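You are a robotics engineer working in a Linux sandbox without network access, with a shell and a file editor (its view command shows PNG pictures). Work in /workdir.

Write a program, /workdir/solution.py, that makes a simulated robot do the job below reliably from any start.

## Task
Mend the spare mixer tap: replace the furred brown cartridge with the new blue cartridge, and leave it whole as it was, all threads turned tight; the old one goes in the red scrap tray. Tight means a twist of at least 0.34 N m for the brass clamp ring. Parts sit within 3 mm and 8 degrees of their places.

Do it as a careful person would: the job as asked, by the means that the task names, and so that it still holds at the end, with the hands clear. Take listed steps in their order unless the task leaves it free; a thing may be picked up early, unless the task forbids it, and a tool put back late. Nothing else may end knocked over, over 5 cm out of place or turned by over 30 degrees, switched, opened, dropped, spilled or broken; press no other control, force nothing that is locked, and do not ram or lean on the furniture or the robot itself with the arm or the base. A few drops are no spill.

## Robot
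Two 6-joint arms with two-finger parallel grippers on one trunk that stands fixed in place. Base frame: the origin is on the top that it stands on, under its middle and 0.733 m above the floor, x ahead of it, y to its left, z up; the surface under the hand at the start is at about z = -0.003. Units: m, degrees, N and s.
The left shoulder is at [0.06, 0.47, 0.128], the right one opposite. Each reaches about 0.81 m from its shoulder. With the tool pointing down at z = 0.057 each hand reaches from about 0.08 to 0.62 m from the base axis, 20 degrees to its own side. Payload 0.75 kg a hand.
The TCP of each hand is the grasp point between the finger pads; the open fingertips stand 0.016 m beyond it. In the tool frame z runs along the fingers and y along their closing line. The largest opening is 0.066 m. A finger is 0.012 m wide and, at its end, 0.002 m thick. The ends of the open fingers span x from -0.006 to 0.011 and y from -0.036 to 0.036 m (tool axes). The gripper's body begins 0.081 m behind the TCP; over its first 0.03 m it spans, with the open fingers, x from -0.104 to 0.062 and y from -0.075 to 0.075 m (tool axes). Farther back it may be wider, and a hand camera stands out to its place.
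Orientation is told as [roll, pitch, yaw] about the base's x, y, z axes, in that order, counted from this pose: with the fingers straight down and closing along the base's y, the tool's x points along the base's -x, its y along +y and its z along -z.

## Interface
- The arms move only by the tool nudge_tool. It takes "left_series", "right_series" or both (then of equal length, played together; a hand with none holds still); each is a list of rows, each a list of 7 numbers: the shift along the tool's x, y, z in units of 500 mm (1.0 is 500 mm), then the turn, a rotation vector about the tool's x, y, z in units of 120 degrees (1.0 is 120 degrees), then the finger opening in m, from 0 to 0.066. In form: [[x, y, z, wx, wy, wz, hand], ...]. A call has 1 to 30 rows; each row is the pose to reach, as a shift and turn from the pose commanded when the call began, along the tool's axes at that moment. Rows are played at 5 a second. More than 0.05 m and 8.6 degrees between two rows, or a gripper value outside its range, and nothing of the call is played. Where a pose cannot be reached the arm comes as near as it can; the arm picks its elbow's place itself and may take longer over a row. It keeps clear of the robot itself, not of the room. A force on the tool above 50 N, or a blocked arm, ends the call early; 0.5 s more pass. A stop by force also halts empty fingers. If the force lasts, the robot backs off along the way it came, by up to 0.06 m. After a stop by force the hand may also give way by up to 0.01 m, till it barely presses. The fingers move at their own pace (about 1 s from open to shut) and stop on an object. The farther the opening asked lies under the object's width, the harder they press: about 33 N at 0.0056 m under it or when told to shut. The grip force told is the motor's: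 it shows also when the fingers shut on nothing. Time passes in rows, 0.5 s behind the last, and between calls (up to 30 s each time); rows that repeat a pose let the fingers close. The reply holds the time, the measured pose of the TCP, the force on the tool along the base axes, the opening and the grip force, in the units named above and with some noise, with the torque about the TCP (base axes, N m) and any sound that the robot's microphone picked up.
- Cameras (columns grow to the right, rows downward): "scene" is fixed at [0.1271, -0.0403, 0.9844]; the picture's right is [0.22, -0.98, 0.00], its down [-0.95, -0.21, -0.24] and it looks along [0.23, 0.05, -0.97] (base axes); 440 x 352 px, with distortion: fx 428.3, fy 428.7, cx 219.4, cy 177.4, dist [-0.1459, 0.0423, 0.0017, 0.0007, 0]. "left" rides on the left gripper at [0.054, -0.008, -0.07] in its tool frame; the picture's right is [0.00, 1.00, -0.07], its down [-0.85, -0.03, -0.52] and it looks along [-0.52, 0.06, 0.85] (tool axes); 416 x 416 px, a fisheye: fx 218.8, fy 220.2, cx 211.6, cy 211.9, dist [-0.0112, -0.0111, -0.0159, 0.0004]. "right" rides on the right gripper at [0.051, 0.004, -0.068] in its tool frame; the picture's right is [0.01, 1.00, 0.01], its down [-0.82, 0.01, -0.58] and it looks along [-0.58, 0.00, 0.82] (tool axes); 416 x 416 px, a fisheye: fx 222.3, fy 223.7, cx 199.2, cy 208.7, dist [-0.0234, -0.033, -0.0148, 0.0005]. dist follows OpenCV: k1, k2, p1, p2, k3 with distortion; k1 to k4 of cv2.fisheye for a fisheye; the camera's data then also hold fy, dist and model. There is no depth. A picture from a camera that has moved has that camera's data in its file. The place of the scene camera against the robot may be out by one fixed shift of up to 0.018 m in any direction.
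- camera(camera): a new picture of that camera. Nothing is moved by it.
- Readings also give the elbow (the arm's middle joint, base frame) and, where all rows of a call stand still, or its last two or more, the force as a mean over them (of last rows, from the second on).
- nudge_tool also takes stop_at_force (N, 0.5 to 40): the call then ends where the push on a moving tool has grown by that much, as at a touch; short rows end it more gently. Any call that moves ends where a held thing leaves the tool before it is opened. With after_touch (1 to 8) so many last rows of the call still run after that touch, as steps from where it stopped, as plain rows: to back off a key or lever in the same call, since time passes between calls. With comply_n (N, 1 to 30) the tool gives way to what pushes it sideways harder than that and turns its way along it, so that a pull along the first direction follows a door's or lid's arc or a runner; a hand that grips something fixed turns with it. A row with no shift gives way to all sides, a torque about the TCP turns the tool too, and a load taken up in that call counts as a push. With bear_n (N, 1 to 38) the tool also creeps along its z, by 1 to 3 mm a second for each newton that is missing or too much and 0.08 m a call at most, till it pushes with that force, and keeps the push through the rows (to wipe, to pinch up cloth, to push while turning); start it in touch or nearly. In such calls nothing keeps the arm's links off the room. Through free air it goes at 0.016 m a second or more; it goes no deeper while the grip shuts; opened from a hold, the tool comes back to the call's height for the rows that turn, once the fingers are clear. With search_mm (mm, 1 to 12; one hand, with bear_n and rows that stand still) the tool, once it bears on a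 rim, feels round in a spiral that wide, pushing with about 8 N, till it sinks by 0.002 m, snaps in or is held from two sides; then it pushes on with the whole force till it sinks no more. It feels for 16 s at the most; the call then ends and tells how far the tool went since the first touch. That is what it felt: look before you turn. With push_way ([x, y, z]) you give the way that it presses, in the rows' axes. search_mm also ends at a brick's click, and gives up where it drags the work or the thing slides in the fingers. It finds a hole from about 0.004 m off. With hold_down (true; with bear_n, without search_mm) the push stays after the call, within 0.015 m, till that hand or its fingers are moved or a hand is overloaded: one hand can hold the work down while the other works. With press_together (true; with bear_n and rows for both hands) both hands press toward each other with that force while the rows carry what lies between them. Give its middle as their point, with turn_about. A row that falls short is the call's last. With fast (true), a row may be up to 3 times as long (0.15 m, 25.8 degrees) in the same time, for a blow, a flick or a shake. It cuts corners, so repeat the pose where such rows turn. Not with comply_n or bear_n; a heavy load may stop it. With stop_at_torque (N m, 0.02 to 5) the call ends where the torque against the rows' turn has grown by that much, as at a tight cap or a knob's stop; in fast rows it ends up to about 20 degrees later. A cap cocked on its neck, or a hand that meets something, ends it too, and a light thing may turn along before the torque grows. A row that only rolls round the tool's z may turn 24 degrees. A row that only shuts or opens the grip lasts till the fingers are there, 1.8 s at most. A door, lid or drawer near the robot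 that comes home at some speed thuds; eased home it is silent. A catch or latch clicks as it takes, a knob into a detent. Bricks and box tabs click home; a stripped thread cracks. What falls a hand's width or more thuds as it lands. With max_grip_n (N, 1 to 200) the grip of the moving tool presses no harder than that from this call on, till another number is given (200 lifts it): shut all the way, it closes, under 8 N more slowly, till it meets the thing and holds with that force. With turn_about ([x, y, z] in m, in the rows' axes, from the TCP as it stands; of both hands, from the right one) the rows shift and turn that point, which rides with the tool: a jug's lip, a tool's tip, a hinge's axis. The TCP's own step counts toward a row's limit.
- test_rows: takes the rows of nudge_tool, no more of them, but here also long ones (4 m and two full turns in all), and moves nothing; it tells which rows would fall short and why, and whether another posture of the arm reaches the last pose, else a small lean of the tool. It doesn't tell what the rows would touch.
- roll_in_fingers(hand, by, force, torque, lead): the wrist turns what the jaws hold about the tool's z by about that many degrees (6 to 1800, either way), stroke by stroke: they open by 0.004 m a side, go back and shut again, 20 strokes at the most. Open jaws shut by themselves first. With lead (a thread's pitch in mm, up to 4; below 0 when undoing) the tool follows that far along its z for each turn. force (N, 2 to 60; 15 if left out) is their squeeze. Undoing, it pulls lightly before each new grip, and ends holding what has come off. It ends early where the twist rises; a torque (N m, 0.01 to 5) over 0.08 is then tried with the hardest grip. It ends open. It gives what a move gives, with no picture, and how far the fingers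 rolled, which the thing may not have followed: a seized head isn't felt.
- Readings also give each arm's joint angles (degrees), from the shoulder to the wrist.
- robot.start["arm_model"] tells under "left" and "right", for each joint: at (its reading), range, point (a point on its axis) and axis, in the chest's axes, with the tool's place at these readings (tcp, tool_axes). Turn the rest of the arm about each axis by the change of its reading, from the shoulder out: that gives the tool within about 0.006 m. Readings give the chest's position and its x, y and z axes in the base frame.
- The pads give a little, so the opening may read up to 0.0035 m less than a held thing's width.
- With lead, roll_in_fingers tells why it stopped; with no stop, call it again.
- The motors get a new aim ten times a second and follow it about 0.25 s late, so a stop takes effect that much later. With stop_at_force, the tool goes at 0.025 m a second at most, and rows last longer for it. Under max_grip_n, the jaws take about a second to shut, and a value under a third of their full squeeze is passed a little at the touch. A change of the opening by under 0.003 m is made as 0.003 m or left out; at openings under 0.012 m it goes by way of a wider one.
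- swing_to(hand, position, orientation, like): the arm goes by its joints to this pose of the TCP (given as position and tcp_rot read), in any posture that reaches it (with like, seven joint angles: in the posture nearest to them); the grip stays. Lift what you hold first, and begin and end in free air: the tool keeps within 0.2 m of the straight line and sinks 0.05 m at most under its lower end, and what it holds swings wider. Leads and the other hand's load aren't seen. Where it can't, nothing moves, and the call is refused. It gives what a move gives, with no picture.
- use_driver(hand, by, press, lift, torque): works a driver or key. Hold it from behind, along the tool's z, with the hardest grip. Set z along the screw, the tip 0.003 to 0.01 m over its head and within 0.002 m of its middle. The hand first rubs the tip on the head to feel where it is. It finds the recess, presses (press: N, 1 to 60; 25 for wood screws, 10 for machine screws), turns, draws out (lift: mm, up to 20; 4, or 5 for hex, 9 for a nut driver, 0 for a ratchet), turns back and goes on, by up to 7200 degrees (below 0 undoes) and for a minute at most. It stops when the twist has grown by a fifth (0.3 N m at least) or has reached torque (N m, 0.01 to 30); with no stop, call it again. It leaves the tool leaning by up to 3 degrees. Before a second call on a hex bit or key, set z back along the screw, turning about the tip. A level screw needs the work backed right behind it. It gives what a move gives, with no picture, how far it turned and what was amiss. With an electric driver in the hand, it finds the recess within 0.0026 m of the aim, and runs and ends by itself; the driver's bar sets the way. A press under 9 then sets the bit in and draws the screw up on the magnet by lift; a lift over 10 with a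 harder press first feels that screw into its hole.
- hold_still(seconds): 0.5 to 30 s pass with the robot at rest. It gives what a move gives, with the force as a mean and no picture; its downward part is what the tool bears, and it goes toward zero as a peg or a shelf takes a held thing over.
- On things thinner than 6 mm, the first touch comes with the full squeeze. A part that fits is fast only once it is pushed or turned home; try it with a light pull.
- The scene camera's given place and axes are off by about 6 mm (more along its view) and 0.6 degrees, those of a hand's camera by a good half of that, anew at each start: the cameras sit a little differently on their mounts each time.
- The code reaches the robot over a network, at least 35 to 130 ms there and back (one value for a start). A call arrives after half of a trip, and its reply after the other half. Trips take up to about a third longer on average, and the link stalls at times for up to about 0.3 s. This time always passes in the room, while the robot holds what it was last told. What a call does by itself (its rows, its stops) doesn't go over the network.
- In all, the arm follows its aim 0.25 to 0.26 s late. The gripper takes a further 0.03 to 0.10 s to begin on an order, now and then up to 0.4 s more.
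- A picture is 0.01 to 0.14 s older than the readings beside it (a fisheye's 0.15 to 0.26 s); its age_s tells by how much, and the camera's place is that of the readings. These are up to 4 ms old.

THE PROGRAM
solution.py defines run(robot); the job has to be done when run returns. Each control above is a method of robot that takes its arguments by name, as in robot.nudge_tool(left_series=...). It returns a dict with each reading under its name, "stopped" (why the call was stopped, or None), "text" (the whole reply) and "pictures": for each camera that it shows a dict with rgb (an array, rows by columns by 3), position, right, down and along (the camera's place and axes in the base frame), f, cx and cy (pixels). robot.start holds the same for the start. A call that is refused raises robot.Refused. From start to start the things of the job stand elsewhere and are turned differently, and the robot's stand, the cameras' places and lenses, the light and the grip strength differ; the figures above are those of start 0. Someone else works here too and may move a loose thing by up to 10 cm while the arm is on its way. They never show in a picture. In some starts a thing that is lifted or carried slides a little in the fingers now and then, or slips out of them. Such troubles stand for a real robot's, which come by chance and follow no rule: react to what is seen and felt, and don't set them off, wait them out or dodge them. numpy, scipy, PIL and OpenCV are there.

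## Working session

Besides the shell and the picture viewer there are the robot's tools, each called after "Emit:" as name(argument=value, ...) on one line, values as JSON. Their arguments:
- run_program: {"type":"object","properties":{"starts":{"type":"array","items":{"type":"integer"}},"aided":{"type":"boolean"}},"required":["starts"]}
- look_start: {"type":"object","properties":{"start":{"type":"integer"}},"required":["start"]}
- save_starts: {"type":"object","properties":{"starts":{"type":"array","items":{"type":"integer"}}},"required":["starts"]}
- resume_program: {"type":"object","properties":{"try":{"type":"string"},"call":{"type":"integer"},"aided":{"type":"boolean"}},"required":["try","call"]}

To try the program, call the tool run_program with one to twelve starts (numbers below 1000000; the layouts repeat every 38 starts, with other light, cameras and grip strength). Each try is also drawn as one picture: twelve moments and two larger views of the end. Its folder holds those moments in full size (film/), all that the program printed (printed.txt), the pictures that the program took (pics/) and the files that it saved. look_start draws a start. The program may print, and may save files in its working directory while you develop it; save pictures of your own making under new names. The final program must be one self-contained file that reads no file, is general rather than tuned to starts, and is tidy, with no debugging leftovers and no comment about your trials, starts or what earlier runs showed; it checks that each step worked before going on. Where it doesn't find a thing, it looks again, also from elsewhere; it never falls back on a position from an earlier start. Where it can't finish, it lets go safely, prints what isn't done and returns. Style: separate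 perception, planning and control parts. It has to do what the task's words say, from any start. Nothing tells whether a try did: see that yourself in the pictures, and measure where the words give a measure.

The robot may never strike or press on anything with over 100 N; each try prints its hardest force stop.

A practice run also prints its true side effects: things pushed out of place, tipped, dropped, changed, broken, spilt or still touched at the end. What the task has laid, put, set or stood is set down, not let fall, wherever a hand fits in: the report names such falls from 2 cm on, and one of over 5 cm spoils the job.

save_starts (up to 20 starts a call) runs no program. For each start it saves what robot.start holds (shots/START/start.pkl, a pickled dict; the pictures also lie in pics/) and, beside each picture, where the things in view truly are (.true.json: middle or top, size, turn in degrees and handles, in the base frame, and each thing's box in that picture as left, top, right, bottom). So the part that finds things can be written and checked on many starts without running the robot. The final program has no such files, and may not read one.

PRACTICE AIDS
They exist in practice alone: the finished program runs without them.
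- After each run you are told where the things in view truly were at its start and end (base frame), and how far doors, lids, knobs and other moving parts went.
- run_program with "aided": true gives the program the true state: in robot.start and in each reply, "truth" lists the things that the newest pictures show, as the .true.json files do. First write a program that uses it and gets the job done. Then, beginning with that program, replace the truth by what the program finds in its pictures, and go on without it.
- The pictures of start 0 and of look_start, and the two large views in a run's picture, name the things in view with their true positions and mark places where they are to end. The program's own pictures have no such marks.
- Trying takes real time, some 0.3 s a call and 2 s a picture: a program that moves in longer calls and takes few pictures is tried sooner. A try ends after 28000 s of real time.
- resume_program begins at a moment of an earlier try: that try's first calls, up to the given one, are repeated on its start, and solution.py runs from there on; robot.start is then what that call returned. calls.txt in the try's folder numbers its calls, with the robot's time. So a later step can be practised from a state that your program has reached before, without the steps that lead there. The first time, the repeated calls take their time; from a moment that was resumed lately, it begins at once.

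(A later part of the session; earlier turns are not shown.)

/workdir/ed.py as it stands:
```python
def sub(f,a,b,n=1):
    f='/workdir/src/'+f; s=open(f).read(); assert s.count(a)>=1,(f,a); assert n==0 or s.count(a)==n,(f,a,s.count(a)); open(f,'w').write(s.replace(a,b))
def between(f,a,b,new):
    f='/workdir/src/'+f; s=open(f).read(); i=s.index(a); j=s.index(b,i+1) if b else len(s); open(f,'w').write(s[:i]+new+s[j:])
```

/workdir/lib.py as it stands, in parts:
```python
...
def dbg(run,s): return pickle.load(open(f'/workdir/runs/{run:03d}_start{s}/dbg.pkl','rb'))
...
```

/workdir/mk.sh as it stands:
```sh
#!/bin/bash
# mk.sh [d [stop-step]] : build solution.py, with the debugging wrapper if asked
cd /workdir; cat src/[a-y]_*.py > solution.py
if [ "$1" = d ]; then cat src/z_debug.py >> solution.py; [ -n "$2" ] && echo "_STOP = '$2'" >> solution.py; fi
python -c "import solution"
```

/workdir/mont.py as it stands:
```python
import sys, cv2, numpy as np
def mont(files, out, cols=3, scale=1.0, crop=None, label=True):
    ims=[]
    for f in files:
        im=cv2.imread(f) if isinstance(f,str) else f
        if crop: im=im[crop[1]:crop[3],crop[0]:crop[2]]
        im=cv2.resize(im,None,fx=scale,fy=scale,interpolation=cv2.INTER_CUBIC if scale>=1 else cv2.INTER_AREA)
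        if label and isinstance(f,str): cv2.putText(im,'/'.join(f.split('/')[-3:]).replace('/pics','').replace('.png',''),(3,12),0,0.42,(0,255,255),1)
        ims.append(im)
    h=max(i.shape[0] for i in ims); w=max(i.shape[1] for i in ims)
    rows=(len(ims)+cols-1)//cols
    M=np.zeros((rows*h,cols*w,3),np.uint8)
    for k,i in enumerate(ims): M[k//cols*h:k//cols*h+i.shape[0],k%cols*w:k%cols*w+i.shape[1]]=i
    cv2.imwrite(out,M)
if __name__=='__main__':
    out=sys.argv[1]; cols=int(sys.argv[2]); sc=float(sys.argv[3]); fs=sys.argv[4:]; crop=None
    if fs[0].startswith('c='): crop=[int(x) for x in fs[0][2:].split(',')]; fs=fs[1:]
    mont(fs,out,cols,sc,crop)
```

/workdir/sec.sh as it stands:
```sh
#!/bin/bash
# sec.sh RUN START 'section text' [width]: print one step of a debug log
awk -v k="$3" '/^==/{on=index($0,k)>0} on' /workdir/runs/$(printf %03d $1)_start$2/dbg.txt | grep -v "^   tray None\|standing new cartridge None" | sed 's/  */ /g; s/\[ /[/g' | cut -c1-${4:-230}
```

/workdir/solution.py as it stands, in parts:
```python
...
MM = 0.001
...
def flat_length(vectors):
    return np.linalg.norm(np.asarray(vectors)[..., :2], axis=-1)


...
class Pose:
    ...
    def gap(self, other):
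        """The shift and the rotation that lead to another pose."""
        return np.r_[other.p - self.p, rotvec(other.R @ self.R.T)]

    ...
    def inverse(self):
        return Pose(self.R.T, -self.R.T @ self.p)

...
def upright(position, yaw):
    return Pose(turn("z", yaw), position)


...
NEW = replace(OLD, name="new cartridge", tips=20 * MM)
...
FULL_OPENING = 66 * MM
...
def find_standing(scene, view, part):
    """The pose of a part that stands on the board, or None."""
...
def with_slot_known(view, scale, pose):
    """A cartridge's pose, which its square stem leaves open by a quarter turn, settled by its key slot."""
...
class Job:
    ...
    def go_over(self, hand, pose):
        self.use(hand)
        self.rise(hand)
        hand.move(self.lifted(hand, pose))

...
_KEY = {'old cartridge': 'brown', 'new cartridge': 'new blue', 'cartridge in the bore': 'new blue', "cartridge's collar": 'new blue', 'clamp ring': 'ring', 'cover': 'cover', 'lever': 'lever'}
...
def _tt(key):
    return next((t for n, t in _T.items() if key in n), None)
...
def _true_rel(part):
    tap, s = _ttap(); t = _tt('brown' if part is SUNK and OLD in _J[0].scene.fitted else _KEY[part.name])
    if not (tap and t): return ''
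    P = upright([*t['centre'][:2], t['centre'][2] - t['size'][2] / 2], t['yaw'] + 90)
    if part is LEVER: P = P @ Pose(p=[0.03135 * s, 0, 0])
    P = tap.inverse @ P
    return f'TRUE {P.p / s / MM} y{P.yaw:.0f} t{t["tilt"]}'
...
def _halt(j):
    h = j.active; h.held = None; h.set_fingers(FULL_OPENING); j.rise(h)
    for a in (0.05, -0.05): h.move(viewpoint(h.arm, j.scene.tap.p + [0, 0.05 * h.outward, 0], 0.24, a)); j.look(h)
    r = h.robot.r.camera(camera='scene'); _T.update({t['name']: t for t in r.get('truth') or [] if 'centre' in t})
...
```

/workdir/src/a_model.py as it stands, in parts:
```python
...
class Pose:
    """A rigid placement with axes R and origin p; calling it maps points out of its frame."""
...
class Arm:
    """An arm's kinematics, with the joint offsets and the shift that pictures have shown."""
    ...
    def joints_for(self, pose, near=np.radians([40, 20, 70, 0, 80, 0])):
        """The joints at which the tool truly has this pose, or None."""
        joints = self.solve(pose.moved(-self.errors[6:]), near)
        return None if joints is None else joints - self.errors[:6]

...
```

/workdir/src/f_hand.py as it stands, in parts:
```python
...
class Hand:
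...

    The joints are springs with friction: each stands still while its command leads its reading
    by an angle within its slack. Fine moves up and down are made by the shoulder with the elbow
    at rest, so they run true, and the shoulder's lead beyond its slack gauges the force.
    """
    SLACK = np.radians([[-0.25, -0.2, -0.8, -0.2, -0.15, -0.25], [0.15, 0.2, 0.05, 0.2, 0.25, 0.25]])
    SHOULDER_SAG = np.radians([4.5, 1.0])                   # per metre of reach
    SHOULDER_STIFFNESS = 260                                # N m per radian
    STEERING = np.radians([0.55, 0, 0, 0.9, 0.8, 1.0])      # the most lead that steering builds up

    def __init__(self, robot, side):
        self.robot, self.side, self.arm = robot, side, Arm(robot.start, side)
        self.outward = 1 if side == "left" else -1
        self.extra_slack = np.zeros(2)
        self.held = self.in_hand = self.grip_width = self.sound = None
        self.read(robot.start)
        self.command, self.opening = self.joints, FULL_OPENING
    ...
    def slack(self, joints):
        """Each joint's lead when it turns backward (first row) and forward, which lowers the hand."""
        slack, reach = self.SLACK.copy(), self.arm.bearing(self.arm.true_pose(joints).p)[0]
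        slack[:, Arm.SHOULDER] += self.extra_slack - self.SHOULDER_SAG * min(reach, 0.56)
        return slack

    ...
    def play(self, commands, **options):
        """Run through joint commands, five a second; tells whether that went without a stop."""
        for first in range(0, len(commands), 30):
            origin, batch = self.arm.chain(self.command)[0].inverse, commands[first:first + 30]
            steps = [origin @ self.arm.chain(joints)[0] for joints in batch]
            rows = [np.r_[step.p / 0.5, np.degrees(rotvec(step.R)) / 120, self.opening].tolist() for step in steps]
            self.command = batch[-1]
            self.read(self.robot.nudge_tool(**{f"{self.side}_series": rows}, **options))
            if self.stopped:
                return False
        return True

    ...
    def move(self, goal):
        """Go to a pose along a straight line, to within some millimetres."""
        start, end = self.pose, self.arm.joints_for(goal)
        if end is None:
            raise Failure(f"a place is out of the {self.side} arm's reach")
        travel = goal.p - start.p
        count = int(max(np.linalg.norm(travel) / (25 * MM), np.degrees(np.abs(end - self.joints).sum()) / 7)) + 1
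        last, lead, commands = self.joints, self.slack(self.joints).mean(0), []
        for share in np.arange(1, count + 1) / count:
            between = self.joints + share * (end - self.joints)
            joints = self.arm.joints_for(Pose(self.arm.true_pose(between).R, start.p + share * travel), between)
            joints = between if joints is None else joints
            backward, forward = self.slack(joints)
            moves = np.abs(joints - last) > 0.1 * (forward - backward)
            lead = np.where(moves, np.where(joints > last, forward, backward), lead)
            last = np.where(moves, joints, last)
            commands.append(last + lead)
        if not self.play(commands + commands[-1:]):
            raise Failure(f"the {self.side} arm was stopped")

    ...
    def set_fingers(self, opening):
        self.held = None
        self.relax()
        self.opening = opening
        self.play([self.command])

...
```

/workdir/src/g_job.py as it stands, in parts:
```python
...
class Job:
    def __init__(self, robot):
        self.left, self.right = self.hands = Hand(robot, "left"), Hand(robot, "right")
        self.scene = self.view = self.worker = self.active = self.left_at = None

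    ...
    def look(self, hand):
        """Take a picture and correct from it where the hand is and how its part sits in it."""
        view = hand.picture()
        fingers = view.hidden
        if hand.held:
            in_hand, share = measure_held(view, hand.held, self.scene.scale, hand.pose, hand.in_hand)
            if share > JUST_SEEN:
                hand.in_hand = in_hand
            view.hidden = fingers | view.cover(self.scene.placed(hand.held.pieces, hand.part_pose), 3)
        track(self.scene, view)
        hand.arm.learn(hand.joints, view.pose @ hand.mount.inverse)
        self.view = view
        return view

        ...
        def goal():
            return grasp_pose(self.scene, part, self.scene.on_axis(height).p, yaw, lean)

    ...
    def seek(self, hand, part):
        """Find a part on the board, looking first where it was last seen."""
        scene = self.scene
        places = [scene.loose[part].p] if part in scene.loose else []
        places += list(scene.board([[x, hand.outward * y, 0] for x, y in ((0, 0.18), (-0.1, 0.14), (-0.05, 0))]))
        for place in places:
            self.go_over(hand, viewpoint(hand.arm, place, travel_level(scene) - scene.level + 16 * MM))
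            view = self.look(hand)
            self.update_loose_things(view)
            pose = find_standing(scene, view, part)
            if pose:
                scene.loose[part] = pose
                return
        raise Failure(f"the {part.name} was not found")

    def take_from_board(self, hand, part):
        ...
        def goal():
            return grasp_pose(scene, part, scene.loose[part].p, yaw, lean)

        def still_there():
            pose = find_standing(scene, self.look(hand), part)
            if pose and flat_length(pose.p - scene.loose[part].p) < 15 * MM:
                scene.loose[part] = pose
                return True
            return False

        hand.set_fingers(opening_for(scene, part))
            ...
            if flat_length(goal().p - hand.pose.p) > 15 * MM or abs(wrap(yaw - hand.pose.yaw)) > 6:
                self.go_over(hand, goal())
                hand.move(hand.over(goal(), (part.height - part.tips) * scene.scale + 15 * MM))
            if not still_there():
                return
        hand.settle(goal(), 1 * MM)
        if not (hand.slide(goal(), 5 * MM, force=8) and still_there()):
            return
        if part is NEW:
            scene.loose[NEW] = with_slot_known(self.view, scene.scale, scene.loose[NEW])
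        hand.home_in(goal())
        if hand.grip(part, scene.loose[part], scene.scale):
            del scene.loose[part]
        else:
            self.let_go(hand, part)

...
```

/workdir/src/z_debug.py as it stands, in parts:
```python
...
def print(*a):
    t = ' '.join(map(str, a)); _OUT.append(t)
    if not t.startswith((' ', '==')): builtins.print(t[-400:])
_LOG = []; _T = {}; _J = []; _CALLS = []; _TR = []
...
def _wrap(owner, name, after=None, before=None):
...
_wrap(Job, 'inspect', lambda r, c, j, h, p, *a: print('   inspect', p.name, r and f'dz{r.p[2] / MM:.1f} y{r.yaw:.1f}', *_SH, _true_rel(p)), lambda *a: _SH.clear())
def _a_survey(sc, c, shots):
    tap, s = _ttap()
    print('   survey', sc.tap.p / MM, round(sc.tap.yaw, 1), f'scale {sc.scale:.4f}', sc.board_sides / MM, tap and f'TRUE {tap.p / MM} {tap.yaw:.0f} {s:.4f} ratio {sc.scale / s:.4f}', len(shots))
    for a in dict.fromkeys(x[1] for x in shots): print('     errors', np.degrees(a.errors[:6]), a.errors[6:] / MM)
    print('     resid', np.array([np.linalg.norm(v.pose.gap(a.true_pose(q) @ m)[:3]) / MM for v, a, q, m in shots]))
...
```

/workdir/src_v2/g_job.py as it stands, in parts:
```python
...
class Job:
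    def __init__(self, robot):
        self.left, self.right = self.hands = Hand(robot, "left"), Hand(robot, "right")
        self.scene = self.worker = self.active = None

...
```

Emit:
run_program(starts=[2,3,6,9,10,11,12,13], aided=true)

```text
start 2: the program crashed; ended at 1147 s after 1119 calls; force stops 0; side effects: none; picture: runs/035_start2/film.png
truly, at the start (base frame, m): new blue cartridge middle [0.305, 0.251, 0.038], turned 81.0 degrees; chrome cover middle [0.327, 0.063, 0.102], turned -89.0 degrees; tap lever middle [0.295, 0.062, 0.144], turned -89.0 degrees; red scrap tray top [0.329, -0.144, 0.008], turned 82.0 degrees; spare mixer tap middle [0.296, 0.062, 0.05], turned -89.0 degrees; mixer work board middle [0.288, 0.07, -0.001], turned -99.0 degrees; mixer tap leaflet middle [0.572, -0.003, 0.129], turned -98.0 degrees; red scrap tray middle [0.329, -0.144, 0.015], turned 82.0 degrees
truly, at the end (base frame, m): chrome cover middle [0.329, 0.064, 0.102], turned -88.0 degrees; tap lever middle [0.296, 0.062, 0.144], turned -87.0 degrees; furred brown cartridge middle [0.329, -0.144, 0.042], turned -69.0 degrees; red scrap tray top [0.329, -0.145, 0.008], turned 82.0 degrees; red scrap tray middle [0.329, -0.145, 0.015], turned 82.0 degrees; spare mixer tap middle [0.298, 0.063, 0.05], turned -88.0 degrees; blue pyjama top middle [0.44, 0.612, 0.031], its own corners (two of the hem, then the upper outer ends) [[0.433, 0.533, 0.001], [0.435, 0.605, 0.001], [0.545, 0.646, 0.0], [0.356, 0.569, 0.0]], the middle of its top edge [0.475, 0.692, 0.004], 21% lying open; mixer work board middle [0.288, 0.07, -0.001], turned -99.0 degrees; pyjama basket middle [0.449, 0.607, 0.04], turned -9.0 degrees
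The cartridge is replaced and the tap is whole again.
Traceback (most recent call last):
  File "solution.py", line 1715, in run
    pickle.dump(dict(log=_LOG, calls=_CALLS, states=_STATES, start={k: v for k, v in robot.start.items()}), open('dbg.pkl', 'wb'))
    ~~~~~~~~~~~^^^^^^^^^^^^^^^^^^^^^^^^^^^^^^^^^^^^^^^^^^^^^^^^^^^^^^^^^^^^^^^^^^^^^^^^^^^^^^^^^^^^^^^^^^^^^^^^^^^^^^^^^^^^^^^^^^^
_pickle.PicklingError: Can't pickle <class '<run_path>.View'>: import of module '<run_path>' failed

start 3: the program crashed; ended at 427 s after 376 calls; force stops 0; side effects: tap ring is still touched; picture: runs/035_start3/film.png
truly, at the start (base frame, m): new blue cartridge middle [0.438, 0.096, 0.037], turned -170.0 degrees; chrome cover middle [0.374, -0.015, 0.098], turned -97.0 degrees; tap lever middle [0.343, -0.011, 0.138], turned -97.0 degrees; red scrap tray top [0.429, -0.218, 0.008], turned 91.0 degrees; spare mixer tap middle [0.345, -0.011, 0.048], turned -97.0 degrees; red scrap tray middle [0.429, -0.218, 0.015], turned 91.0 degrees; mixer work board middle [0.337, 0.011, -0.001], turned -85.0 degrees; mixer tap leaflet middle [0.631, 0.063, 0.125], turned -86.0 degrees
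truly, at the end (base frame, m): new blue cartridge middle [0.438, 0.096, 0.037], turned -170.0 degrees; brass clamp ring middle [0.221, 0.056, 0.183], turned 69.0 degrees; chrome cover middle [0.295, -0.229, 0.021], turned -86.0 degrees; tap lever middle [0.286, -0.146, 0.019], turned -90.0 degrees; furred brown cartridge middle [0.37, -0.021, 0.106], turned -99.0 degrees; red scrap tray top [0.429, -0.218, 0.008], turned 91.0 degrees; spare mixer tap middle [0.341, -0.016, 0.048], turned -99.0 degrees; mixer work board middle [0.337, 0.011, -0.001], turned -85.0 degrees; blue pyjama top middle [0.363, 0.573, 0.03], its own corners (two of the hem, then the upper outer ends) [[0.374, 0.494, 0.0], [0.36, 0.566, 0.0], [0.457, 0.63, 0.0], [0.291, 0.512, 0.0]], the middle of its top edge [0.379, 0.659, 0.004], 21% lying open; pyjama basket middle [0.373, 0.571, 0.04], turned 5.0 degrees; red scrap tray middle [0.429, -0.218, 0.015], turned 91.0 degrees; mixer tap leaflet middle [0.631, 0.063, 0.125], turned -86.0 degrees
Stopped because row 1 steps farther than a row can; nothing moved. Not done: lay the clamp ring aside, put the old cartridge in the tray, put in the new cartridge, turn the new cartridge onto its key, put on the clamp ring, tighten the clamp ring, put on the cover, put on the lever, take the hands away.
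^^^^^^^^^^^^^^^^^^^^^^^^^^^^^^^^^
  File "solution.py", line 1600, in call
    rep = getattr(s.r, name)(**kw); s.n += 1; s.t = rep.get('time', s.t)
           ~~~~~~~~~~~~^^
Refused: row 1 steps farther than a row can; nothing moved

Traceback (most recent call last):
  File "solution.py", line 1715, in run
    pickle.dump(dict(log=_LOG, calls=_CALLS, states=_STATES, start={k: v for k, v in robot.start.items()}), open('dbg.pkl', 'wb'))
    ~~~~~~~~~~~^^^^^^^^^^^^^^^^^^^^^^^^^^^^^^^^^^^^^^^^^^^^^^^^^^^^^^^^^^^^^^^^^^^^^^^^^^^^^^^^^^^^^^^^^^^^^^^^^^^^^^^^^^^^^^^^^^^
_pickle.PicklingError: Can't pickle <class '<run_path>.View'>: import of module '<run_path>' failed

start 6: the program crashed; ended at 1145 s after 1140 calls; force stops 0; side effects: none; picture: runs/035_start6/film.png
truly, at the start (base frame, m): new blue cartridge middle [0.443, 0.14, 0.037], turned -10.0 degrees; chrome cover middle [0.335, 0.003, 0.104], turned -93.0 degrees; tap lever middle [0.301, 0.004, 0.147], turned -93.0 degrees; red scrap tray top [0.373, -0.23, 0.004], turned 115.0 degrees; spare mixer tap middle [0.303, 0.004, 0.049], turned -93.0 degrees; mixer work board middle [0.306, -0.008, -0.004], turned -90.0 degrees; red scrap tray middle [0.373, -0.23, 0.011], turned 115.0 degrees; mixer tap leaflet middle [0.581, -0.019, 0.116], turned -89.0 degrees
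truly, at the end (base frame, m): chrome cover middle [0.335, 0.002, 0.104], turned -93.0 degrees; tap lever middle [0.301, 0.004, 0.147], turned -92.0 degrees; furred brown cartridge middle [0.37, -0.227, 0.041], turned -51.0 degrees; red scrap tray top [0.373, -0.23, 0.004], turned 115.0 degrees; red scrap tray middle [0.373, -0.23, 0.011], turned 115.0 degrees; blue pyjama top middle [0.377, 0.55, 0.028], its own corners (two of the hem, then the upper outer ends) [[0.381, 0.47, -0.003], [0.373, 0.543, -0.003], [0.475, 0.599, -0.003], [0.3, 0.495, -0.003]], the middle of its top edge [0.4, 0.634, 0.001], 21% lying open; pyjama basket middle [0.386, 0.547, 0.035], turned 0.0 degrees; spare mixer tap middle [0.302, 0.004, 0.049], turned -93.0 degrees
The cartridge is replaced and the tap is whole again.
Traceback (most recent call last):
  File "solution.py", line 1715, in run
    pickle.dump(dict(log=_LOG, calls=_CALLS, states=_STATES, start={k: v for k, v in robot.start.items()}), open('dbg.pkl', 'wb'))
    ~~~~~~~~~~~^^^^^^^^^^^^^^^^^^^^^^^^^^^^^^^^^^^^^^^^^^^^^^^^^^^^^^^^^^^^^^^^^^^^^^^^^^^^^^^^^^^^^^^^^^^^^^^^^^^^^^^^^^^^^^^^^^^
_pickle.PicklingError: Can't pickle <class '<run_path>.View'>: import of module '<run_path>' failed

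start 9: the program crashed; ended at 802 s after 810 calls; force stops 0; side effects: none; picture: runs/035_start9/film.png
truly, at the start (base frame, m): new blue cartridge middle [0.43, 0.238, 0.034], turned 172.0 degrees; chrome cover middle [0.318, 0.02, 0.1], turned -105.0 degrees; tap lever middle [0.286, 0.028, 0.141], turned -105.0 degrees; red scrap tray top [0.375, -0.163, 0.004], turned -80.0 degrees; spare mixer tap middle [0.287, 0.028, 0.046], turned -105.0 degrees; red scrap tray middle [0.375, -0.163, 0.011], turned -80.0 degrees; mixer work board middle [0.289, 0.05, -0.005], turned -88.0 degrees; mixer tap leaflet middle [0.582, 0.017, 0.119], turned -84.0 degrees
truly, at the end (base frame, m): new blue cartridge middle [0.412, 0.197, 0.034], turned 152.0 degrees; brass clamp ring middle [0.262, 0.25, 0.011], turned -17.0 degrees; chrome cover middle [0.35, 0.245, 0.018], turned -96.0 degrees; tap lever middle [0.278, 0.166, 0.016], turned -90.0 degrees; furred brown cartridge middle [0.374, -0.153, 0.039], turned -46.0 degrees; red scrap tray top [0.375, -0.163, 0.004], turned -80.0 degrees; spare mixer tap middle [0.288, 0.027, 0.046], turned -105.0 degrees; mixer work board middle [0.289, 0.05, -0.005], turned -88.0 degrees; red scrap tray middle [0.375, -0.163, 0.011], turned -80.0 degrees; mixer tap leaflet middle [0.582, 0.017, 0.119], turned -84.0 degrees
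DROP new cartridge at [ 39.9 159.8 116.4] y-111.0 t1.0 TRUE [ 42.3 187.8  -0. ] y-103 t0
Traceback (most recent call last):
  File "solution.py", line 1715, in run
    pickle.dump(dict(log=_LOG, calls=_CALLS, states=_STATES, start={k: v for k, v in robot.start.items()}), open('dbg.pkl', 'wb'))
    ~~~~~~~~~~~^^^^^^^^^^^^^^^^^^^^^^^^^^^^^^^^^^^^^^^^^^^^^^^^^^^^^^^^^^^^^^^^^^^^^^^^^^^^^^^^^^^^^^^^^^^^^^^^^^^^^^^^^^^^^^^^^^^
_pickle.PicklingError: Can't pickle <class '<run_path>.View'>: import of module '<run_path>' failed

start 10: the program crashed; ended at 1158 s after 1171 calls; force stops 0; side effects: none; picture: runs/035_start10/film.png
truly, at the start (base frame, m): new blue cartridge middle [0.287, 0.196, 0.042], turned -64.0 degrees; chrome cover middle [0.356, -0.021, 0.107], turned -88.0 degrees; tap lever middle [0.323, -0.022, 0.148], turned -88.0 degrees; red scrap tray top [0.411, -0.227, 0.011], turned 97.0 degrees; spare mixer tap middle [0.324, -0.022, 0.054], turned -88.0 degrees; mixer work board middle [0.323, -0.004, 0.003], turned -83.0 degrees; red scrap tray middle [0.411, -0.227, 0.018], turned 97.0 degrees; mixer tap leaflet middle [0.601, 0.078, 0.141], turned -85.0 degrees
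truly, at the end (base frame, m): new blue cartridge middle [0.357, -0.025, 0.115], turned -87.0 degrees; brass clamp ring middle [0.356, -0.024, 0.106], turned 7.0 degrees; chrome cover middle [0.356, -0.025, 0.108], turned -80.0 degrees; tap lever middle [0.324, -0.025, 0.148], turned -89.0 degrees; furred brown cartridge middle [0.41, -0.227, 0.046], turned -53.0 degrees; red scrap tray top [0.411, -0.228, 0.011], turned 97.0 degrees; blue pyjama top middle [0.327, 0.559, 0.035], its own corners (two of the hem, then the upper outer ends) [[0.341, 0.481, 0.004], [0.324, 0.552, 0.004], [0.419, 0.62, 0.004], [0.257, 0.495, 0.004]], the middle of its top edge [0.34, 0.645, 0.008], 21% lying open; pyjama basket middle [0.336, 0.557, 0.04], turned 7.0 degrees; red scrap tray middle [0.411, -0.228, 0.018], turned 97.0 degrees; spare mixer tap middle [0.325, -0.025, 0.054], turned -89.0 degrees
The cartridge is replaced and the tap is whole again.
Traceback (most recent call last):
  File "solution.py", line 1715, in run
    pickle.dump(dict(log=_LOG, calls=_CALLS, states=_STATES, start={k: v for k, v in robot.start.items()}), open('dbg.pkl', 'wb'))
    ~~~~~~~~~~~^^^^^^^^^^^^^^^^^^^^^^^^^^^^^^^^^^^^^^^^^^^^^^^^^^^^^^^^^^^^^^^^^^^^^^^^^^^^^^^^^^^^^^^^^^^^^^^^^^^^^^^^^^^^^^^^^^^
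_pickle.PicklingError: Can't pickle <class '<run_path>.View'>: import of module '<run_path>' failed

start 11: the program crashed; ended at 719 s after 699 calls; force stops 1, the hardest at 50 N; side effects: none; picture: runs/035_start11/film.png
truly, at the start (base frame, m): new blue cartridge middle [0.484, 0.183, 0.037], turned 165.0 degrees; chrome cover middle [0.377, 0.1, 0.098], turned -89.0 degrees; tap lever middle [0.346, 0.099, 0.138], turned -89.0 degrees; red scrap tray top [0.395, -0.136, 0.008], turned 94.0 degrees; spare mixer tap middle [0.347, 0.099, 0.048], turned -89.0 degrees; red scrap tray middle [0.395, -0.136, 0.015], turned 94.0 degrees; mixer work board middle [0.348, 0.099, -0.001], turned -89.0 degrees; mixer tap leaflet middle [0.623, 0.067, 0.122], turned -88.0 degrees
truly, at the end (base frame, m): new blue cartridge middle [0.377, 0.1, 0.106], turned 92.0 degrees; brass clamp ring middle [0.345, 0.318, 0.015], turned -102.0 degrees; chrome cover middle [0.444, 0.279, 0.021], turned -96.0 degrees; tap lever middle [0.348, 0.235, 0.019], turned -90.0 degrees; furred brown cartridge middle [0.395, -0.136, 0.041], turned -105.0 degrees; red scrap tray top [0.396, -0.136, 0.008], turned 94.0 degrees; spare mixer tap middle [0.348, 0.099, 0.048], turned -89.0 degrees; mixer work board middle [0.348, 0.099, -0.001], turned -89.0 degrees; mixer tap leaflet middle [0.623, 0.067, 0.122], turned -88.0 degrees; red scrap tray middle [0.396, -0.136, 0.015], turned 94.0 degrees
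DROP clamp ring at [-42.9 217.4 166.4] y169.3 t0.3 TRUE [-29.4 221.7  -0.5] y-13 t0
Traceback (most recent call last):
  File "solution.py", line 1715, in run
    pickle.dump(dict(log=_LOG, calls=_CALLS, states=_STATES, start={k: v for k, v in robot.start.items()}), open('dbg.pkl', 'wb'))
    ~~~~~~~~~~~^^^^^^^^^^^^^^^^^^^^^^^^^^^^^^^^^^^^^^^^^^^^^^^^^^^^^^^^^^^^^^^^^^^^^^^^^^^^^^^^^^^^^^^^^^^^^^^^^^^^^^^^^^^^^^^^^^^
_pickle.PicklingError: Can't pickle <class '<run_path>.View'>: import of module '<run_path>' failed

start 12: the program crashed; ended at 1145 s after 1143 calls; force stops 0; side effects: none; picture: runs/035_start12/film.png
truly, at the start (base frame, m): new blue cartridge middle [0.307, 0.253, 0.038], turned 26.0 degrees; chrome cover middle [0.347, 0.142, 0.105], turned -72.0 degrees; tap lever middle [0.315, 0.131, 0.148], turned -72.0 degrees; red scrap tray top [0.386, -0.083, 0.006], turned 94.0 degrees; spare mixer tap middle [0.316, 0.131, 0.05], turned -72.0 degrees; mixer work board middle [0.316, 0.12, -0.003], turned -86.0 degrees; mixer tap leaflet middle [0.604, 0.229, 0.131], turned -86.0 degrees; red scrap tray middle [0.386, -0.083, 0.013], turned 94.0 degrees
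truly, at the end (base frame, m): chrome cover middle [0.347, 0.14, 0.106], turned -73.0 degrees; tap lever middle [0.315, 0.129, 0.148], turned -72.0 degrees; furred brown cartridge middle [0.387, -0.084, 0.042], turned -70.0 degrees; red scrap tray top [0.387, -0.083, 0.006], turned 94.0 degrees; spare mixer tap middle [0.316, 0.13, 0.05], turned -72.0 degrees; mixer work board middle [0.316, 0.12, -0.003], turned -86.0 degrees; mixer tap leaflet middle [0.604, 0.229, 0.131], turned -86.0 degrees; red scrap tray middle [0.387, -0.083, 0.013], turned 94.0 degrees; blue pyjama top middle [0.351, 0.681, 0.028], its own corners (two of the hem, then the upper outer ends) [[0.36, 0.602, -0.002], [0.348, 0.674, -0.002], [0.446, 0.737, -0.003], [0.277, 0.621, -0.003]], the middle of its top edge [0.368, 0.767, 0.001], 21% lying open; pyjama basket middle [0.36, 0.679, 0.034], turned 4.0 degrees
The cartridge is replaced and the tap is whole again.
Traceback (most recent call last):
  File "solution.py", line 1715, in run
    pickle.dump(dict(log=_LOG, calls=_CALLS, states=_STATES, start={k: v for k, v in robot.start.items()}), open('dbg.pkl', 'wb'))
    ~~~~~~~~~~~^^^^^^^^^^^^^^^^^^^^^^^^^^^^^^^^^^^^^^^^^^^^^^^^^^^^^^^^^^^^^^^^^^^^^^^^^^^^^^^^^^^^^^^^^^^^^^^^^^^^^^^^^^^^^^^^^^^
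_pickle.PicklingError: Can't pickle <class '<run_path>.View'>: import of module '<run_path>' failed

start 13: the program crashed; ended at 1215 s after 1144 calls; force stops 1, the hardest at 50 N; side effects: none; picture: runs/035_start13/film.png
truly, at the start (base frame, m): new blue cartridge middle [0.457, 0.16, 0.04], turned 143.0 degrees; chrome cover middle [0.353, 0.006, 0.107], turned -95.0 degrees; tap lever middle [0.32, 0.009, 0.15], turned -95.0 degrees; red scrap tray top [0.324, -0.199, 0.007], turned 76.0 degrees; spare mixer tap middle [0.321, 0.009, 0.052], turned -95.0 degrees; red scrap tray middle [0.324, -0.199, 0.015], turned 76.0 degrees; mixer work board middle [0.316, 0.015, -0.001], turned -104.0 degrees; mixer tap leaflet middle [0.59, -0.056, 0.121], turned -108.0 degrees
truly, at the end (base frame, m): chrome cover middle [0.353, 0.005, 0.108], turned -102.0 degrees; tap lever middle [0.319, 0.01, 0.15], turned -99.0 degrees; furred brown cartridge middle [0.323, -0.2, 0.044], turned -38.0 degrees; red scrap tray top [0.324, -0.199, 0.007], turned 76.0 degrees; red scrap tray middle [0.324, -0.199, 0.014], turned 76.0 degrees; blue pyjama top middle [0.516, 0.541, 0.031], its own corners (two of the hem, then the upper outer ends) [[0.502, 0.463, 0.001], [0.511, 0.535, 0.0], [0.624, 0.565, 0.0], [0.429, 0.506, 0.0]], the middle of its top edge [0.559, 0.617, 0.004], 21% lying open; pyjama basket middle [0.525, 0.536, 0.038], turned -14.0 degrees; spare mixer tap middle [0.32, 0.008, 0.052], turned -95.0 degrees
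The cartridge is replaced and the tap is whole again.
Traceback (most recent call last):
  File "solution.py", line 1715, in run
    pickle.dump(dict(log=_LOG, calls=_CALLS, states=_STATES, start={k: v for k, v in robot.start.items()}), open('dbg.pkl', 'wb'))
    ~~~~~~~~~~~^^^^^^^^^^^^^^^^^^^^^^^^^^^^^^^^^^^^^^^^^^^^^^^^^^^^^^^^^^^^^^^^^^^^^^^^^^^^^^^^^^^^^^^^^^^^^^^^^^^^^^^^^^^^^^^^^^^
_pickle.PicklingError: Can't pickle <class '<run_path>.View'>: import of module '<run_path>' failed
```

```bash
cd /workdir && tail -8 runs/035_start3/calls.txt | cut -c1-400; cat runs/035_start3/printed.txt | head -5 | cut -c1-300; grep -n "limit\|stopped" runs/035_start1[13]/calls.txt | cut -c1-300 | head
```

```text
367 414.4 s swing_to
368 415.2 s swing_to
369 416.3 s hold_still
370 416.4 s camera
371 423.3 s nudge_tool
372 425.7 s nudge_tool
373 426.8 s hold_still
374 426.9 s camera
Stopped because row 1 steps farther than a row can; nothing moved. Not done: lay the clamp ring aside, put the old cartridge in the tray, put in the new cartridge, turn the new cartridge onto its key, put on the clamp ring, tighten the clamp ring, put on the cover, put on the lever, take the hands a
^^^^^^^^^^^^^^^^^^^^^^^^^^^^^^^^^
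  File "solution.py", line 1600, in call
    rep = getattr(s.r, name)(**kw); s.n += 1; s.t = rep.get('time', s.t)
```

```bash
cd /workdir && python - <<'E'
from ed import *
sub('g_job.py',"        self.view = view\n","")
sub('g_job.py',"self.scene = self.view = self.worker","self.scene = self.worker")
sub('g_job.py','''            pose = find_standing(scene, self.look(hand), part)
            if pose and flat_length(pose.p - scene.loose[part].p) < 15 * MM:
                scene.loose[part] = pose
                return True
            return False
''','''            view = self.look(hand)
            pose = find_standing(scene, view, part)
            if pose is None or flat_length(pose.p - scene.loose[part].p) > 15 * MM:
                return False
            scene.loose[part] = with_slot_known(view, scene.scale, pose) if part is NEW else pose
            return True
''')
sub('g_job.py','''        if part is NEW:
            scene.loose[NEW] = with_slot_known(self.view, scene.scale, scene.loose[NEW])
''','')
sub('z_debug.py',"builtins.print(t[-400:])","builtins.print(t[-200:] if t.startswith('Trace') else t[:130])")
sub('z_debug.py','''        pickle.dump(dict(log=_LOG, calls=_CALLS, states=_STATES, start={k: v for k, v in robot.start.items()}), open('dbg.pkl', 'wb'))
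        print('END calls', r.n, 'pics', len(_LOG), 't', r.t); open('dbg.txt', 'w').write('\\n'.join(_OUT) + '\\n')
''','''        print(' END calls', r.n, 'pics', len(_LOG), 't', r.t); open('dbg.txt', 'w').write('\\n'.join(_OUT) + '\\n')
        pickle.dump(dict(log=_LOG, calls=_CALLS, states=_STATES, start={k: v for k, v in robot.start.items()}), open('dbg.pkl', 'wb'))
''')
sub('z_debug.py',"def _a_survey(","""def _a_move(r, c, h, goal):
    g = h.pose.gap(goal)
    if np.linalg.norm(g[:3]) > 12 * MM or np.degrees(np.linalg.norm(g[3:])) > 4: print(f'   MOVE SHORT c{h.robot.n}', goal.p / MM, g[:3] / MM, np.degrees(g[3:]), 'q', np.degrees(h.joints), 'lead', np.degrees(h.lead), h.robot.last['text'][:150].replace('\\n', ' '))
_wrap(Hand, 'move', _a_move)
def _a_survey(""")
E
./mk.sh d 'lay the clamp' && echo "_HALT = True" >> solution.py
```

```text
(no output)
```

Emit:
run_program(starts=[3], aided=true)

```text
start 3: the program ran to its end; ended at 482 s after 439 calls; force stops 0; side effects: none; picture: runs/036_start3/film.png
truly, at the start (base frame, m): new blue cartridge middle [0.438, 0.096, 0.037], turned -170.0 degrees; chrome cover middle [0.374, -0.015, 0.098], turned -97.0 degrees; tap lever middle [0.343, -0.011, 0.138], turned -97.0 degrees; red scrap tray top [0.429, -0.218, 0.008], turned 91.0 degrees; spare mixer tap middle [0.345, -0.011, 0.048], turned -97.0 degrees; red scrap tray middle [0.429, -0.218, 0.015], turned 91.0 degrees; mixer work board middle [0.337, 0.011, -0.001], turned -85.0 degrees; mixer tap leaflet middle [0.631, 0.063, 0.125], turned -86.0 degrees
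truly, at the end (base frame, m): new blue cartridge middle [0.438, 0.096, 0.037], turned -170.0 degrees; brass clamp ring middle [0.23, -0.225, 0.015], turned 104.0 degrees; chrome cover middle [0.319, -0.24, 0.021], turned -83.0 degrees; tap lever middle [0.284, -0.149, 0.019], turned -91.0 degrees; furred brown cartridge middle [0.372, -0.019, 0.106], turned -98.0 degrees; red scrap tray top [0.429, -0.218, 0.008], turned 91.0 degrees; red scrap tray middle [0.429, -0.218, 0.015], turned 91.0 degrees; spare mixer tap middle [0.343, -0.015, 0.048], turned -98.0 degrees; mixer work board middle [0.337, 0.011, -0.001], turned -85.0 degrees; blue pyjama top middle [0.363, 0.573, 0.03], its own corners (two of the hem, then the upper outer ends) [[0.374, 0.494, 0.0], [0.36, 0.566, 0.0], [0.457, 0.63, 0.0], [0.291, 0.512, 0.0]], the middle of its top edge [0.379, 0.659, 0.004], 21% lying open; pyjama basket middle [0.373, 0.571, 0.04], turned 5.0 degrees
```

```bash
cd /workdir && grep -h 'MOVE SHORT\|Stopped' runs/036*/dbg.txt | cut -c1-420;  ./sec.sh 36 3 'lay the clamp' | head
```

```text
== lay the clamp ring aside (call 416, t 452.2, cpu 12)
 look#34 c420 r d[3.2 -1.6 -0.8][-0.5 -0.4 0.1] tap[0. 0.]0.0 held 0.51 d[0.6 0. 2.1] [33 39]/[36 48] | [-105.4 -230.6 163.2] y64.8 t2.4 TRUE [-108.6 -227.7 162.4] y-158 t2
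 look#35 c423 r d[-0.8 -0.7 0.5][0.4 0.1 -0.4] tap[0. 0.]0.0 held 0.61 d[-0.1 0. -0.2] [9 20]/[25 37] | [-108.7 -229.9 30.5] y64.4 t3.3 TRUE [-112.8 -227.2 29.9] y-158 t3
 slide c434 False n11 r0.30 to -15 xs[-0.3 0.2] dev2.0 el-0.1: 24.9/-0.1 21.7/-0.1 19.4/0.1 16.8/0.1 13.2/0.1 9.8/0.0 7.1/0.1 3.0/-0.1 0.5/0.0 0.2/0.5 F[-4.4, -9.4, 11.2]
 slide c439 True n3 r0.30 to 26 xs[-0.2 0.2] dev2.2 el0.0: 12.6/-1.8 20.2/-1.7 25.9/-1.8 F[3.6, 3.9, -8.3]
 END calls 439 pics 36 t 481.7
```

```bash
cd /workdir && ls runs/035_start3/pics | tail -4; python - <<'E'
from lib import *
d=dbg(36,3); arm=Arm(d['start'],'right'); m=Pose(*d['log'][-1]['mount'])
print(np.degrees(arm.limits))
for f in sorted(glob.glob('runs/035_start3/pics/*right.json'))[-2:]:
    j=json.load(open(f)); R=np.array([j['right'],j['down'],j['along']]).T; tool=Pose(Rotation.from_matrix(R).as_matrix(),j['position'])@m.inverse
    q=arm.joints_for(tool); print(tool.p, tool.yaw, tool.tilt, None if q is None else np.degrees(q))
E
```

```text
410_right.json
410_right.png
415_right.json
415_right.png
[[-175. -104.    2. -175. -105. -175.]
 [ 175.   70.  178.  175.  126.  175.]]
[ 0.37 -0.03  0.18] 176.31684336569018 172.91492950849405 [  54.93   34.45   47.65    0.92   90.84 -121.2 ]
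[0.22 0.05 0.18] -28.676717788954818 166.18740020884576 [ 72.84  29.4   57.09   0.07  79.69 101.14]
```

```bash
cd /workdir && python - <<'E'
from ed import *
sub('f_hand.py','''        """Run through joint commands, five a second; tells whether that went without a stop."""
''','''        """Run through joint commands, five a second; tells whether that went without a stop."""
''')
sub('f_hand.py','''            joints = between if joints is None else joints
''','''            if joints is None or np.abs(joints - between).max() > 0.5:
                joints = between
''')
sub('f_hand.py','''            commands.append(last + lead)
        if not self.play(commands + commands[-1:]):''','''            rows = int(np.degrees(np.abs(last + lead - commands[-1]) @ self.SWEEP) / 8.5) + 1
            commands += list(np.linspace(commands[-1], last + lead, rows + 1)[1:])
        if not self.play(commands[1:] + commands[-1:]):''')
sub('f_hand.py','self.slack(self.joints).mean(0), []','self.slack(self.joints).mean(0), [self.command]')
sub('f_hand.py','''    STEERING =''','''    SWEEP = np.array([2, 2, 1.3, 1, 1, 1])                  # how much each joint's turn fills a row
    STEERING =''')
E
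cat > dev/x5.py <<'E'
import os
_rng = np.random.default_rng(int.from_bytes(os.urandom(4), 'big'))
def _drop(j, h):
    sc, part = j.scene, h.held
    d, a = _rng.uniform(12, 105) * MM, np.radians(_rng.uniform(60, 135)) * h.outward
    P = upright(sc.tap([d * np.cos(a), d * np.sin(a), 0]), sc.tap.yaw - h.in_hand.inverse.yaw)
    j.go_over(h, P @ h.in_hand.inverse); j.look(h); before = _true_rel(part)
    h.set_fingers(h.width + 6 * MM); h.set_fingers(FULL_OPENING); _halt(j)
    print(' X', part.name, before, '->', _true_rel(part), (_tt(_KEY[part.name]) or {}).get('size'))
    if part is NEW: raise SystemExit
    return True
Job.park = Job.scrap = Job.fit = _drop
E
./mk.sh d && cat dev/x5.py >> solution.py
```

```text
(no output)
```

Emit:
run_program(starts=[14,15,16,17,18,19,20,21], aided=true)

```text
start 14: the program ran to its end; ended at 656 s after 549 calls; force stops 0; side effects: tap ring was dropped, not set down; tap lever was dropped, not set down; tap cartridge was dropped, not set down; picture: runs/037_start14/film.png
truly, at the start (base frame, m): new blue cartridge middle [0.423, 0.055, 0.033], turned -28.0 degrees; chrome cover middle [0.328, -0.078, 0.097], turned -87.0 degrees; tap lever middle [0.296, -0.08, 0.138], turned -87.0 degrees; red scrap tray top [0.363, -0.269, 0.002], turned -96.0 degrees; red scrap tray middle [0.363, -0.269, 0.009], turned -96.0 degrees; spare mixer tap middle [0.297, -0.08, 0.045], turned -87.0 degrees; mixer work board middle [0.295, -0.062, -0.006], turned -91.0 degrees; mixer tap leaflet middle [0.59, -0.038, 0.113], turned -97.0 degrees
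truly, at the end (base frame, m): new blue cartridge middle [0.355, -0.042, 0.026], turned 59.0 degrees; brass clamp ring middle [0.292, -0.113, 0.035], turned -9.0 degrees; chrome cover middle [0.336, -0.195, 0.026], turned -171.0 degrees; tap lever middle [0.28, -0.172, 0.026], turned 24.0 degrees; furred brown cartridge middle [0.358, -0.156, 0.026], turned -160.0 degrees; red scrap tray top [0.363, -0.271, 0.002], turned -95.0 degrees; spare mixer tap middle [0.296, -0.08, 0.045], turned -87.0 degrees; mixer work board middle [0.295, -0.062, -0.006], turned -91.0 degrees; red scrap tray middle [0.363, -0.271, 0.009], turned -95.0 degrees; mixer tap leaflet middle [0.59, -0.038, 0.113], turned -97.0 degrees

start 15: the program ran to its end; ended at 656 s after 557 calls; force stops 0; side effects: tap old was dropped, not set down; picture: runs/037_start15/film.png
truly, at the start (base frame, m): new blue cartridge middle [0.361, 0.101, 0.038], turned -123.0 degrees; chrome cover middle [0.397, -0.087, 0.099], turned -75.0 degrees; tap lever middle [0.367, -0.095, 0.139], turned -75.0 degrees; red scrap tray top [0.443, -0.309, 0.008], turned 100.0 degrees; red scrap tray middle [0.443, -0.309, 0.015], turned 100.0 degrees; spare mixer tap middle [0.368, -0.095, 0.049], turned -75.0 degrees; mixer work board middle [0.351, -0.08, 0.0], turned -82.0 degrees; mixer tap leaflet middle [0.64, 0.015, 0.134], turned -83.0 degrees
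truly, at the end (base frame, m): new blue cartridge middle [0.338, 0.029, 0.019], turned -166.0 degrees; brass clamp ring middle [0.354, -0.149, 0.028], turned -178.0 degrees; chrome cover middle [0.441, -0.182, 0.028], turned -64.0 degrees; tap lever middle [0.393, -0.266, 0.021], turned -84.0 degrees; furred brown cartridge middle [0.45, -0.117, 0.031], turned -60.0 degrees; red scrap tray top [0.447, -0.321, 0.008], turned 105.0 degrees; spare mixer tap middle [0.368, -0.095, 0.049], turned -75.0 degrees; mixer work board middle [0.351, -0.08, 0.0], turned -82.0 degrees; red scrap tray middle [0.447, -0.321, 0.015], turned 105.0 degrees; mixer tap leaflet middle [0.64, 0.015, 0.134], turned -83.0 degrees

start 16: the program ran to its end; ended at 683 s after 546 calls; force stops 0; side effects: tap cover on the floor; tap old was dropped, not set down; picture: runs/037_start16/film.png
truly, at the start (base frame, m): new blue cartridge middle [0.462, 0.153, 0.03], turned -129.0 degrees; chrome cover middle [0.355, 0.0, 0.088], turned -93.0 degrees; tap lever middle [0.326, 0.002, 0.125], turned -93.0 degrees; red scrap tray top [0.353, -0.212, 0.003], turned 88.0 degrees; spare mixer tap middle [0.327, 0.002, 0.041], turned -93.0 degrees; mixer work board middle [0.321, 0.013, -0.005], turned -102.0 degrees; red scrap tray middle [0.353, -0.212, 0.01], turned 88.0 degrees; mixer tap leaflet middle [0.589, -0.126, 0.129], turned -99.0 degrees
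truly, at the end (base frame, m): new blue cartridge middle [0.361, 0.131, 0.013], turned -147.0 degrees; brass clamp ring middle [0.431, 0.086, 0.01], turned -17.0 degrees; tap lever middle [0.253, 0.256, 0.011], turned 118.0 degrees; furred brown cartridge middle [0.432, -0.115, 0.013], turned 95.0 degrees; red scrap tray top [0.353, -0.212, 0.003], turned 88.0 degrees; spare mixer tap middle [0.328, 0.003, 0.041], turned -92.0 degrees; mixer work board middle [0.321, 0.013, -0.005], turned -102.0 degrees; red scrap tray middle [0.353, -0.212, 0.01], turned 88.0 degrees; mixer tap leaflet middle [0.589, -0.126, 0.129], turned -99.0 degrees

start 17: the program ran to its end; ended at 667 s after 546 calls; force stops 1, the hardest at 50 N; side effects: tap old was dropped, not set down; picture: runs/037_start17/film.png
truly, at the start (base frame, m): new blue cartridge middle [0.299, 0.148, 0.034], turned 154.0 degrees; chrome cover middle [0.338, 0.024, 0.095], turned -87.0 degrees; tap lever middle [0.307, 0.022, 0.135], turned -87.0 degrees; red scrap tray top [0.356, -0.209, 0.006], turned 23.0 degrees; red scrap tray middle [0.356, -0.209, 0.013], turned 23.0 degrees; spare mixer tap middle [0.308, 0.022, 0.046], turned -87.0 degrees; mixer work board middle [0.303, 0.03, -0.003], turned -94.0 degrees; mixer tap leaflet middle [0.581, 0.028, 0.115], turned -95.0 degrees
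truly, at the end (base frame, m): new blue cartridge middle [0.378, 0.151, 0.024], turned 106.0 degrees; brass clamp ring middle [0.371, 0.094, 0.024], turned -129.0 degrees; chrome cover middle [0.488, 0.175, 0.023], turned 167.0 degrees; tap lever middle [0.321, 0.194, 0.014], turned 12.0 degrees; furred brown cartridge middle [0.389, -0.133, 0.016], turned 99.0 degrees; red scrap tray top [0.356, -0.209, 0.006], turned 23.0 degrees; spare mixer tap middle [0.309, 0.022, 0.046], turned -87.0 degrees; mixer work board middle [0.303, 0.03, -0.003], turned -94.0 degrees; mixer tap leaflet middle [0.581, 0.028, 0.115], turned -95.0 degrees; red scrap tray middle [0.356, -0.209, 0.013], turned 23.0 degrees

start 18: the program ran to its end; ended at 685 s after 609 calls; force stops 0; side effects: tap old was dropped, not set down; picture: runs/037_start18/film.png
truly, at the start (base frame, m): new blue cartridge middle [0.3, 0.159, 0.034], turned -136.0 degrees; chrome cover middle [0.293, -0.04, 0.096], turned -118.0 degrees; tap lever middle [0.265, -0.025, 0.136], turned -118.0 degrees; red scrap tray top [0.279, -0.233, 0.004], turned 77.0 degrees; spare mixer tap middle [0.266, -0.025, 0.045], turned -118.0 degrees; mixer work board middle [0.271, -0.004, -0.005], turned -103.0 degrees; red scrap tray middle [0.279, -0.233, 0.011], turned 77.0 degrees; mixer tap leaflet middle [0.543, -0.024, 0.117], turned -101.0 degrees
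truly, at the end (base frame, m): new blue cartridge middle [0.383, 0.058, 0.015], turned 144.0 degrees; brass clamp ring middle [0.173, -0.148, 0.012], turned 126.0 degrees; chrome cover middle [0.26, -0.143, 0.027], turned 65.0 degrees; tap lever middle [0.153, -0.201, 0.013], turned 104.0 degrees; furred brown cartridge middle [0.213, -0.137, 0.015], turned -8.0 degrees; red scrap tray top [0.279, -0.235, 0.004], turned 78.0 degrees; spare mixer tap middle [0.278, -0.028, 0.045], turned -115.0 degrees; mixer work board middle [0.271, -0.004, -0.005], turned -103.0 degrees; red scrap tray middle [0.279, -0.235, 0.011], turned 78.0 degrees; mixer tap leaflet middle [0.543, -0.024, 0.117], turned -101.0 degrees

start 19: the program ran to its end; ended at 612 s after 497 calls; force stops 0; side effects: tap old was dropped, not set down; picture: runs/037_start19/film.png
truly, at the start (base frame, m): new blue cartridge middle [0.319, 0.125, 0.033], turned -105.0 degrees; chrome cover middle [0.384, -0.014, 0.095], turned -106.0 degrees; tap lever middle [0.354, -0.005, 0.134], turned -106.0 degrees; red scrap tray top [0.407, -0.27, 0.003], turned 141.0 degrees; spare mixer tap middle [0.355, -0.006, 0.044], turned -106.0 degrees; mixer work board middle [0.355, -0.033, -0.005], turned -89.0 degrees; red scrap tray middle [0.407, -0.27, 0.01], turned 141.0 degrees; mixer tap leaflet middle [0.634, -0.089, 0.127], turned -89.0 degrees
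truly, at the end (base frame, m): new blue cartridge middle [0.422, 0.11, 0.014], turned -55.0 degrees; brass clamp ring middle [0.246, -0.144, 0.011], turned -60.0 degrees; chrome cover middle [0.342, -0.058, 0.029], turned -107.0 degrees; tap lever middle [0.237, -0.215, 0.015], turned -73.0 degrees; furred brown cartridge middle [0.282, -0.136, 0.014], turned -175.0 degrees; red scrap tray top [0.407, -0.27, 0.003], turned 141.0 degrees; spare mixer tap middle [0.355, -0.006, 0.044], turned -106.0 degrees; mixer work board middle [0.355, -0.033, -0.005], turned -89.0 degrees; red scrap tray middle [0.407, -0.27, 0.01], turned 141.0 degrees; mixer tap leaflet middle [0.634, -0.089, 0.127], turned -89.0 degrees

start 20: the program ran to its end; ended at 536 s after 462 calls; force stops 0; side effects: none; picture: runs/037_start20/film.png
truly, at the start (base frame, m): new blue cartridge middle [0.421, 0.176, 0.041], turned 153.0 degrees; chrome cover middle [0.331, 0.031, 0.104], turned -80.0 degrees; tap lever middle [0.299, 0.026, 0.145], turned -80.0 degrees; red scrap tray top [0.384, -0.162, 0.011], turned -9.0 degrees; spare mixer tap middle [0.3, 0.026, 0.053], turned -80.0 degrees; mixer work board middle [0.3, 0.04, 0.002], turned -84.0 degrees; mixer tap leaflet middle [0.577, 0.076, 0.134], turned -82.0 degrees; red scrap tray middle [0.384, -0.162, 0.018], turned -9.0 degrees
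truly, at the end (base frame, m): new blue cartridge middle [0.421, 0.176, 0.041], turned 153.0 degrees; chrome cover middle [0.331, 0.031, 0.104], turned -80.0 degrees; tap lever middle [0.257, 0.191, 0.02], turned -6.0 degrees; furred brown cartridge middle [0.331, 0.031, 0.112], turned -80.0 degrees; red scrap tray top [0.384, -0.162, 0.011], turned -9.0 degrees; blue pyjama top middle [0.315, 0.603, 0.033], its own corners (two of the hem, then the upper outer ends) [[0.328, 0.524, 0.003], [0.313, 0.595, 0.003], [0.409, 0.661, 0.003], [0.244, 0.54, 0.003]], the middle of its top edge [0.33, 0.689, 0.007], 21% lying open; red scrap tray middle [0.384, -0.162, 0.018], turned -9.0 degrees; pyjama basket middle [0.325, 0.6, 0.039], turned 6.0 degrees; spare mixer tap middle [0.3, 0.026, 0.053], turned -80.0 degrees; mixer work board middle [0.3, 0.04, 0.002], turned -84.0 degrees
DROP lever at [  2.3  -1.1 141.3] y-0.0 t2.6 
Note: lever dropped.
Stopped because the lever could not be brought to its place. Not done: take off the lever, take off the cover, undo the clamp ring

start 21: the program ran to its end; ended at 637 s after 530 calls; force stops 0; side effects: tap old was dropped, not set down; tap ring was dropped, not set down; tap cartridge was dropped, not set down; tap lever was dropped, not set down; picture: runs/037_start21/film.png
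truly, at the start (base frame, m): new blue cartridge middle [0.366, 0.099, 0.034], turned 5.0 degrees; chrome cover middle [0.38, -0.051, 0.097], turned -84.0 degrees; tap lever middle [0.349, -0.054, 0.137], turned -84.0 degrees; red scrap tray top [0.379, -0.269, 0.005], turned -20.0 degrees; red scrap tray middle [0.379, -0.269, 0.012], turned -20.0 degrees; spare mixer tap middle [0.35, -0.054, 0.046], turned -84.0 degrees; mixer work board middle [0.344, -0.044, -0.004], turned -93.0 degrees; mixer tap leaflet middle [0.628, -0.018, 0.127], turned -91.0 degrees
truly, at the end (base frame, m): new blue cartridge middle [0.344, 0.075, 0.016], turned 13.0 degrees; brass clamp ring middle [0.368, -0.109, 0.024], turned 140.0 degrees; chrome cover middle [0.276, -0.106, 0.026], turned -34.0 degrees; tap lever middle [0.364, -0.155, 0.017], turned -83.0 degrees; furred brown cartridge middle [0.458, -0.15, 0.016], turned 89.0 degrees; red scrap tray top [0.379, -0.269, 0.005], turned -20.0 degrees; spare mixer tap middle [0.35, -0.054, 0.046], turned -84.0 degrees; mixer work board middle [0.344, -0.044, -0.004], turned -93.0 degrees; red scrap tray middle [0.379, -0.269, 0.012], turned -20.0 degrees; mixer tap leaflet middle [0.628, -0.018, 0.127], turned -91.0 degrees
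```

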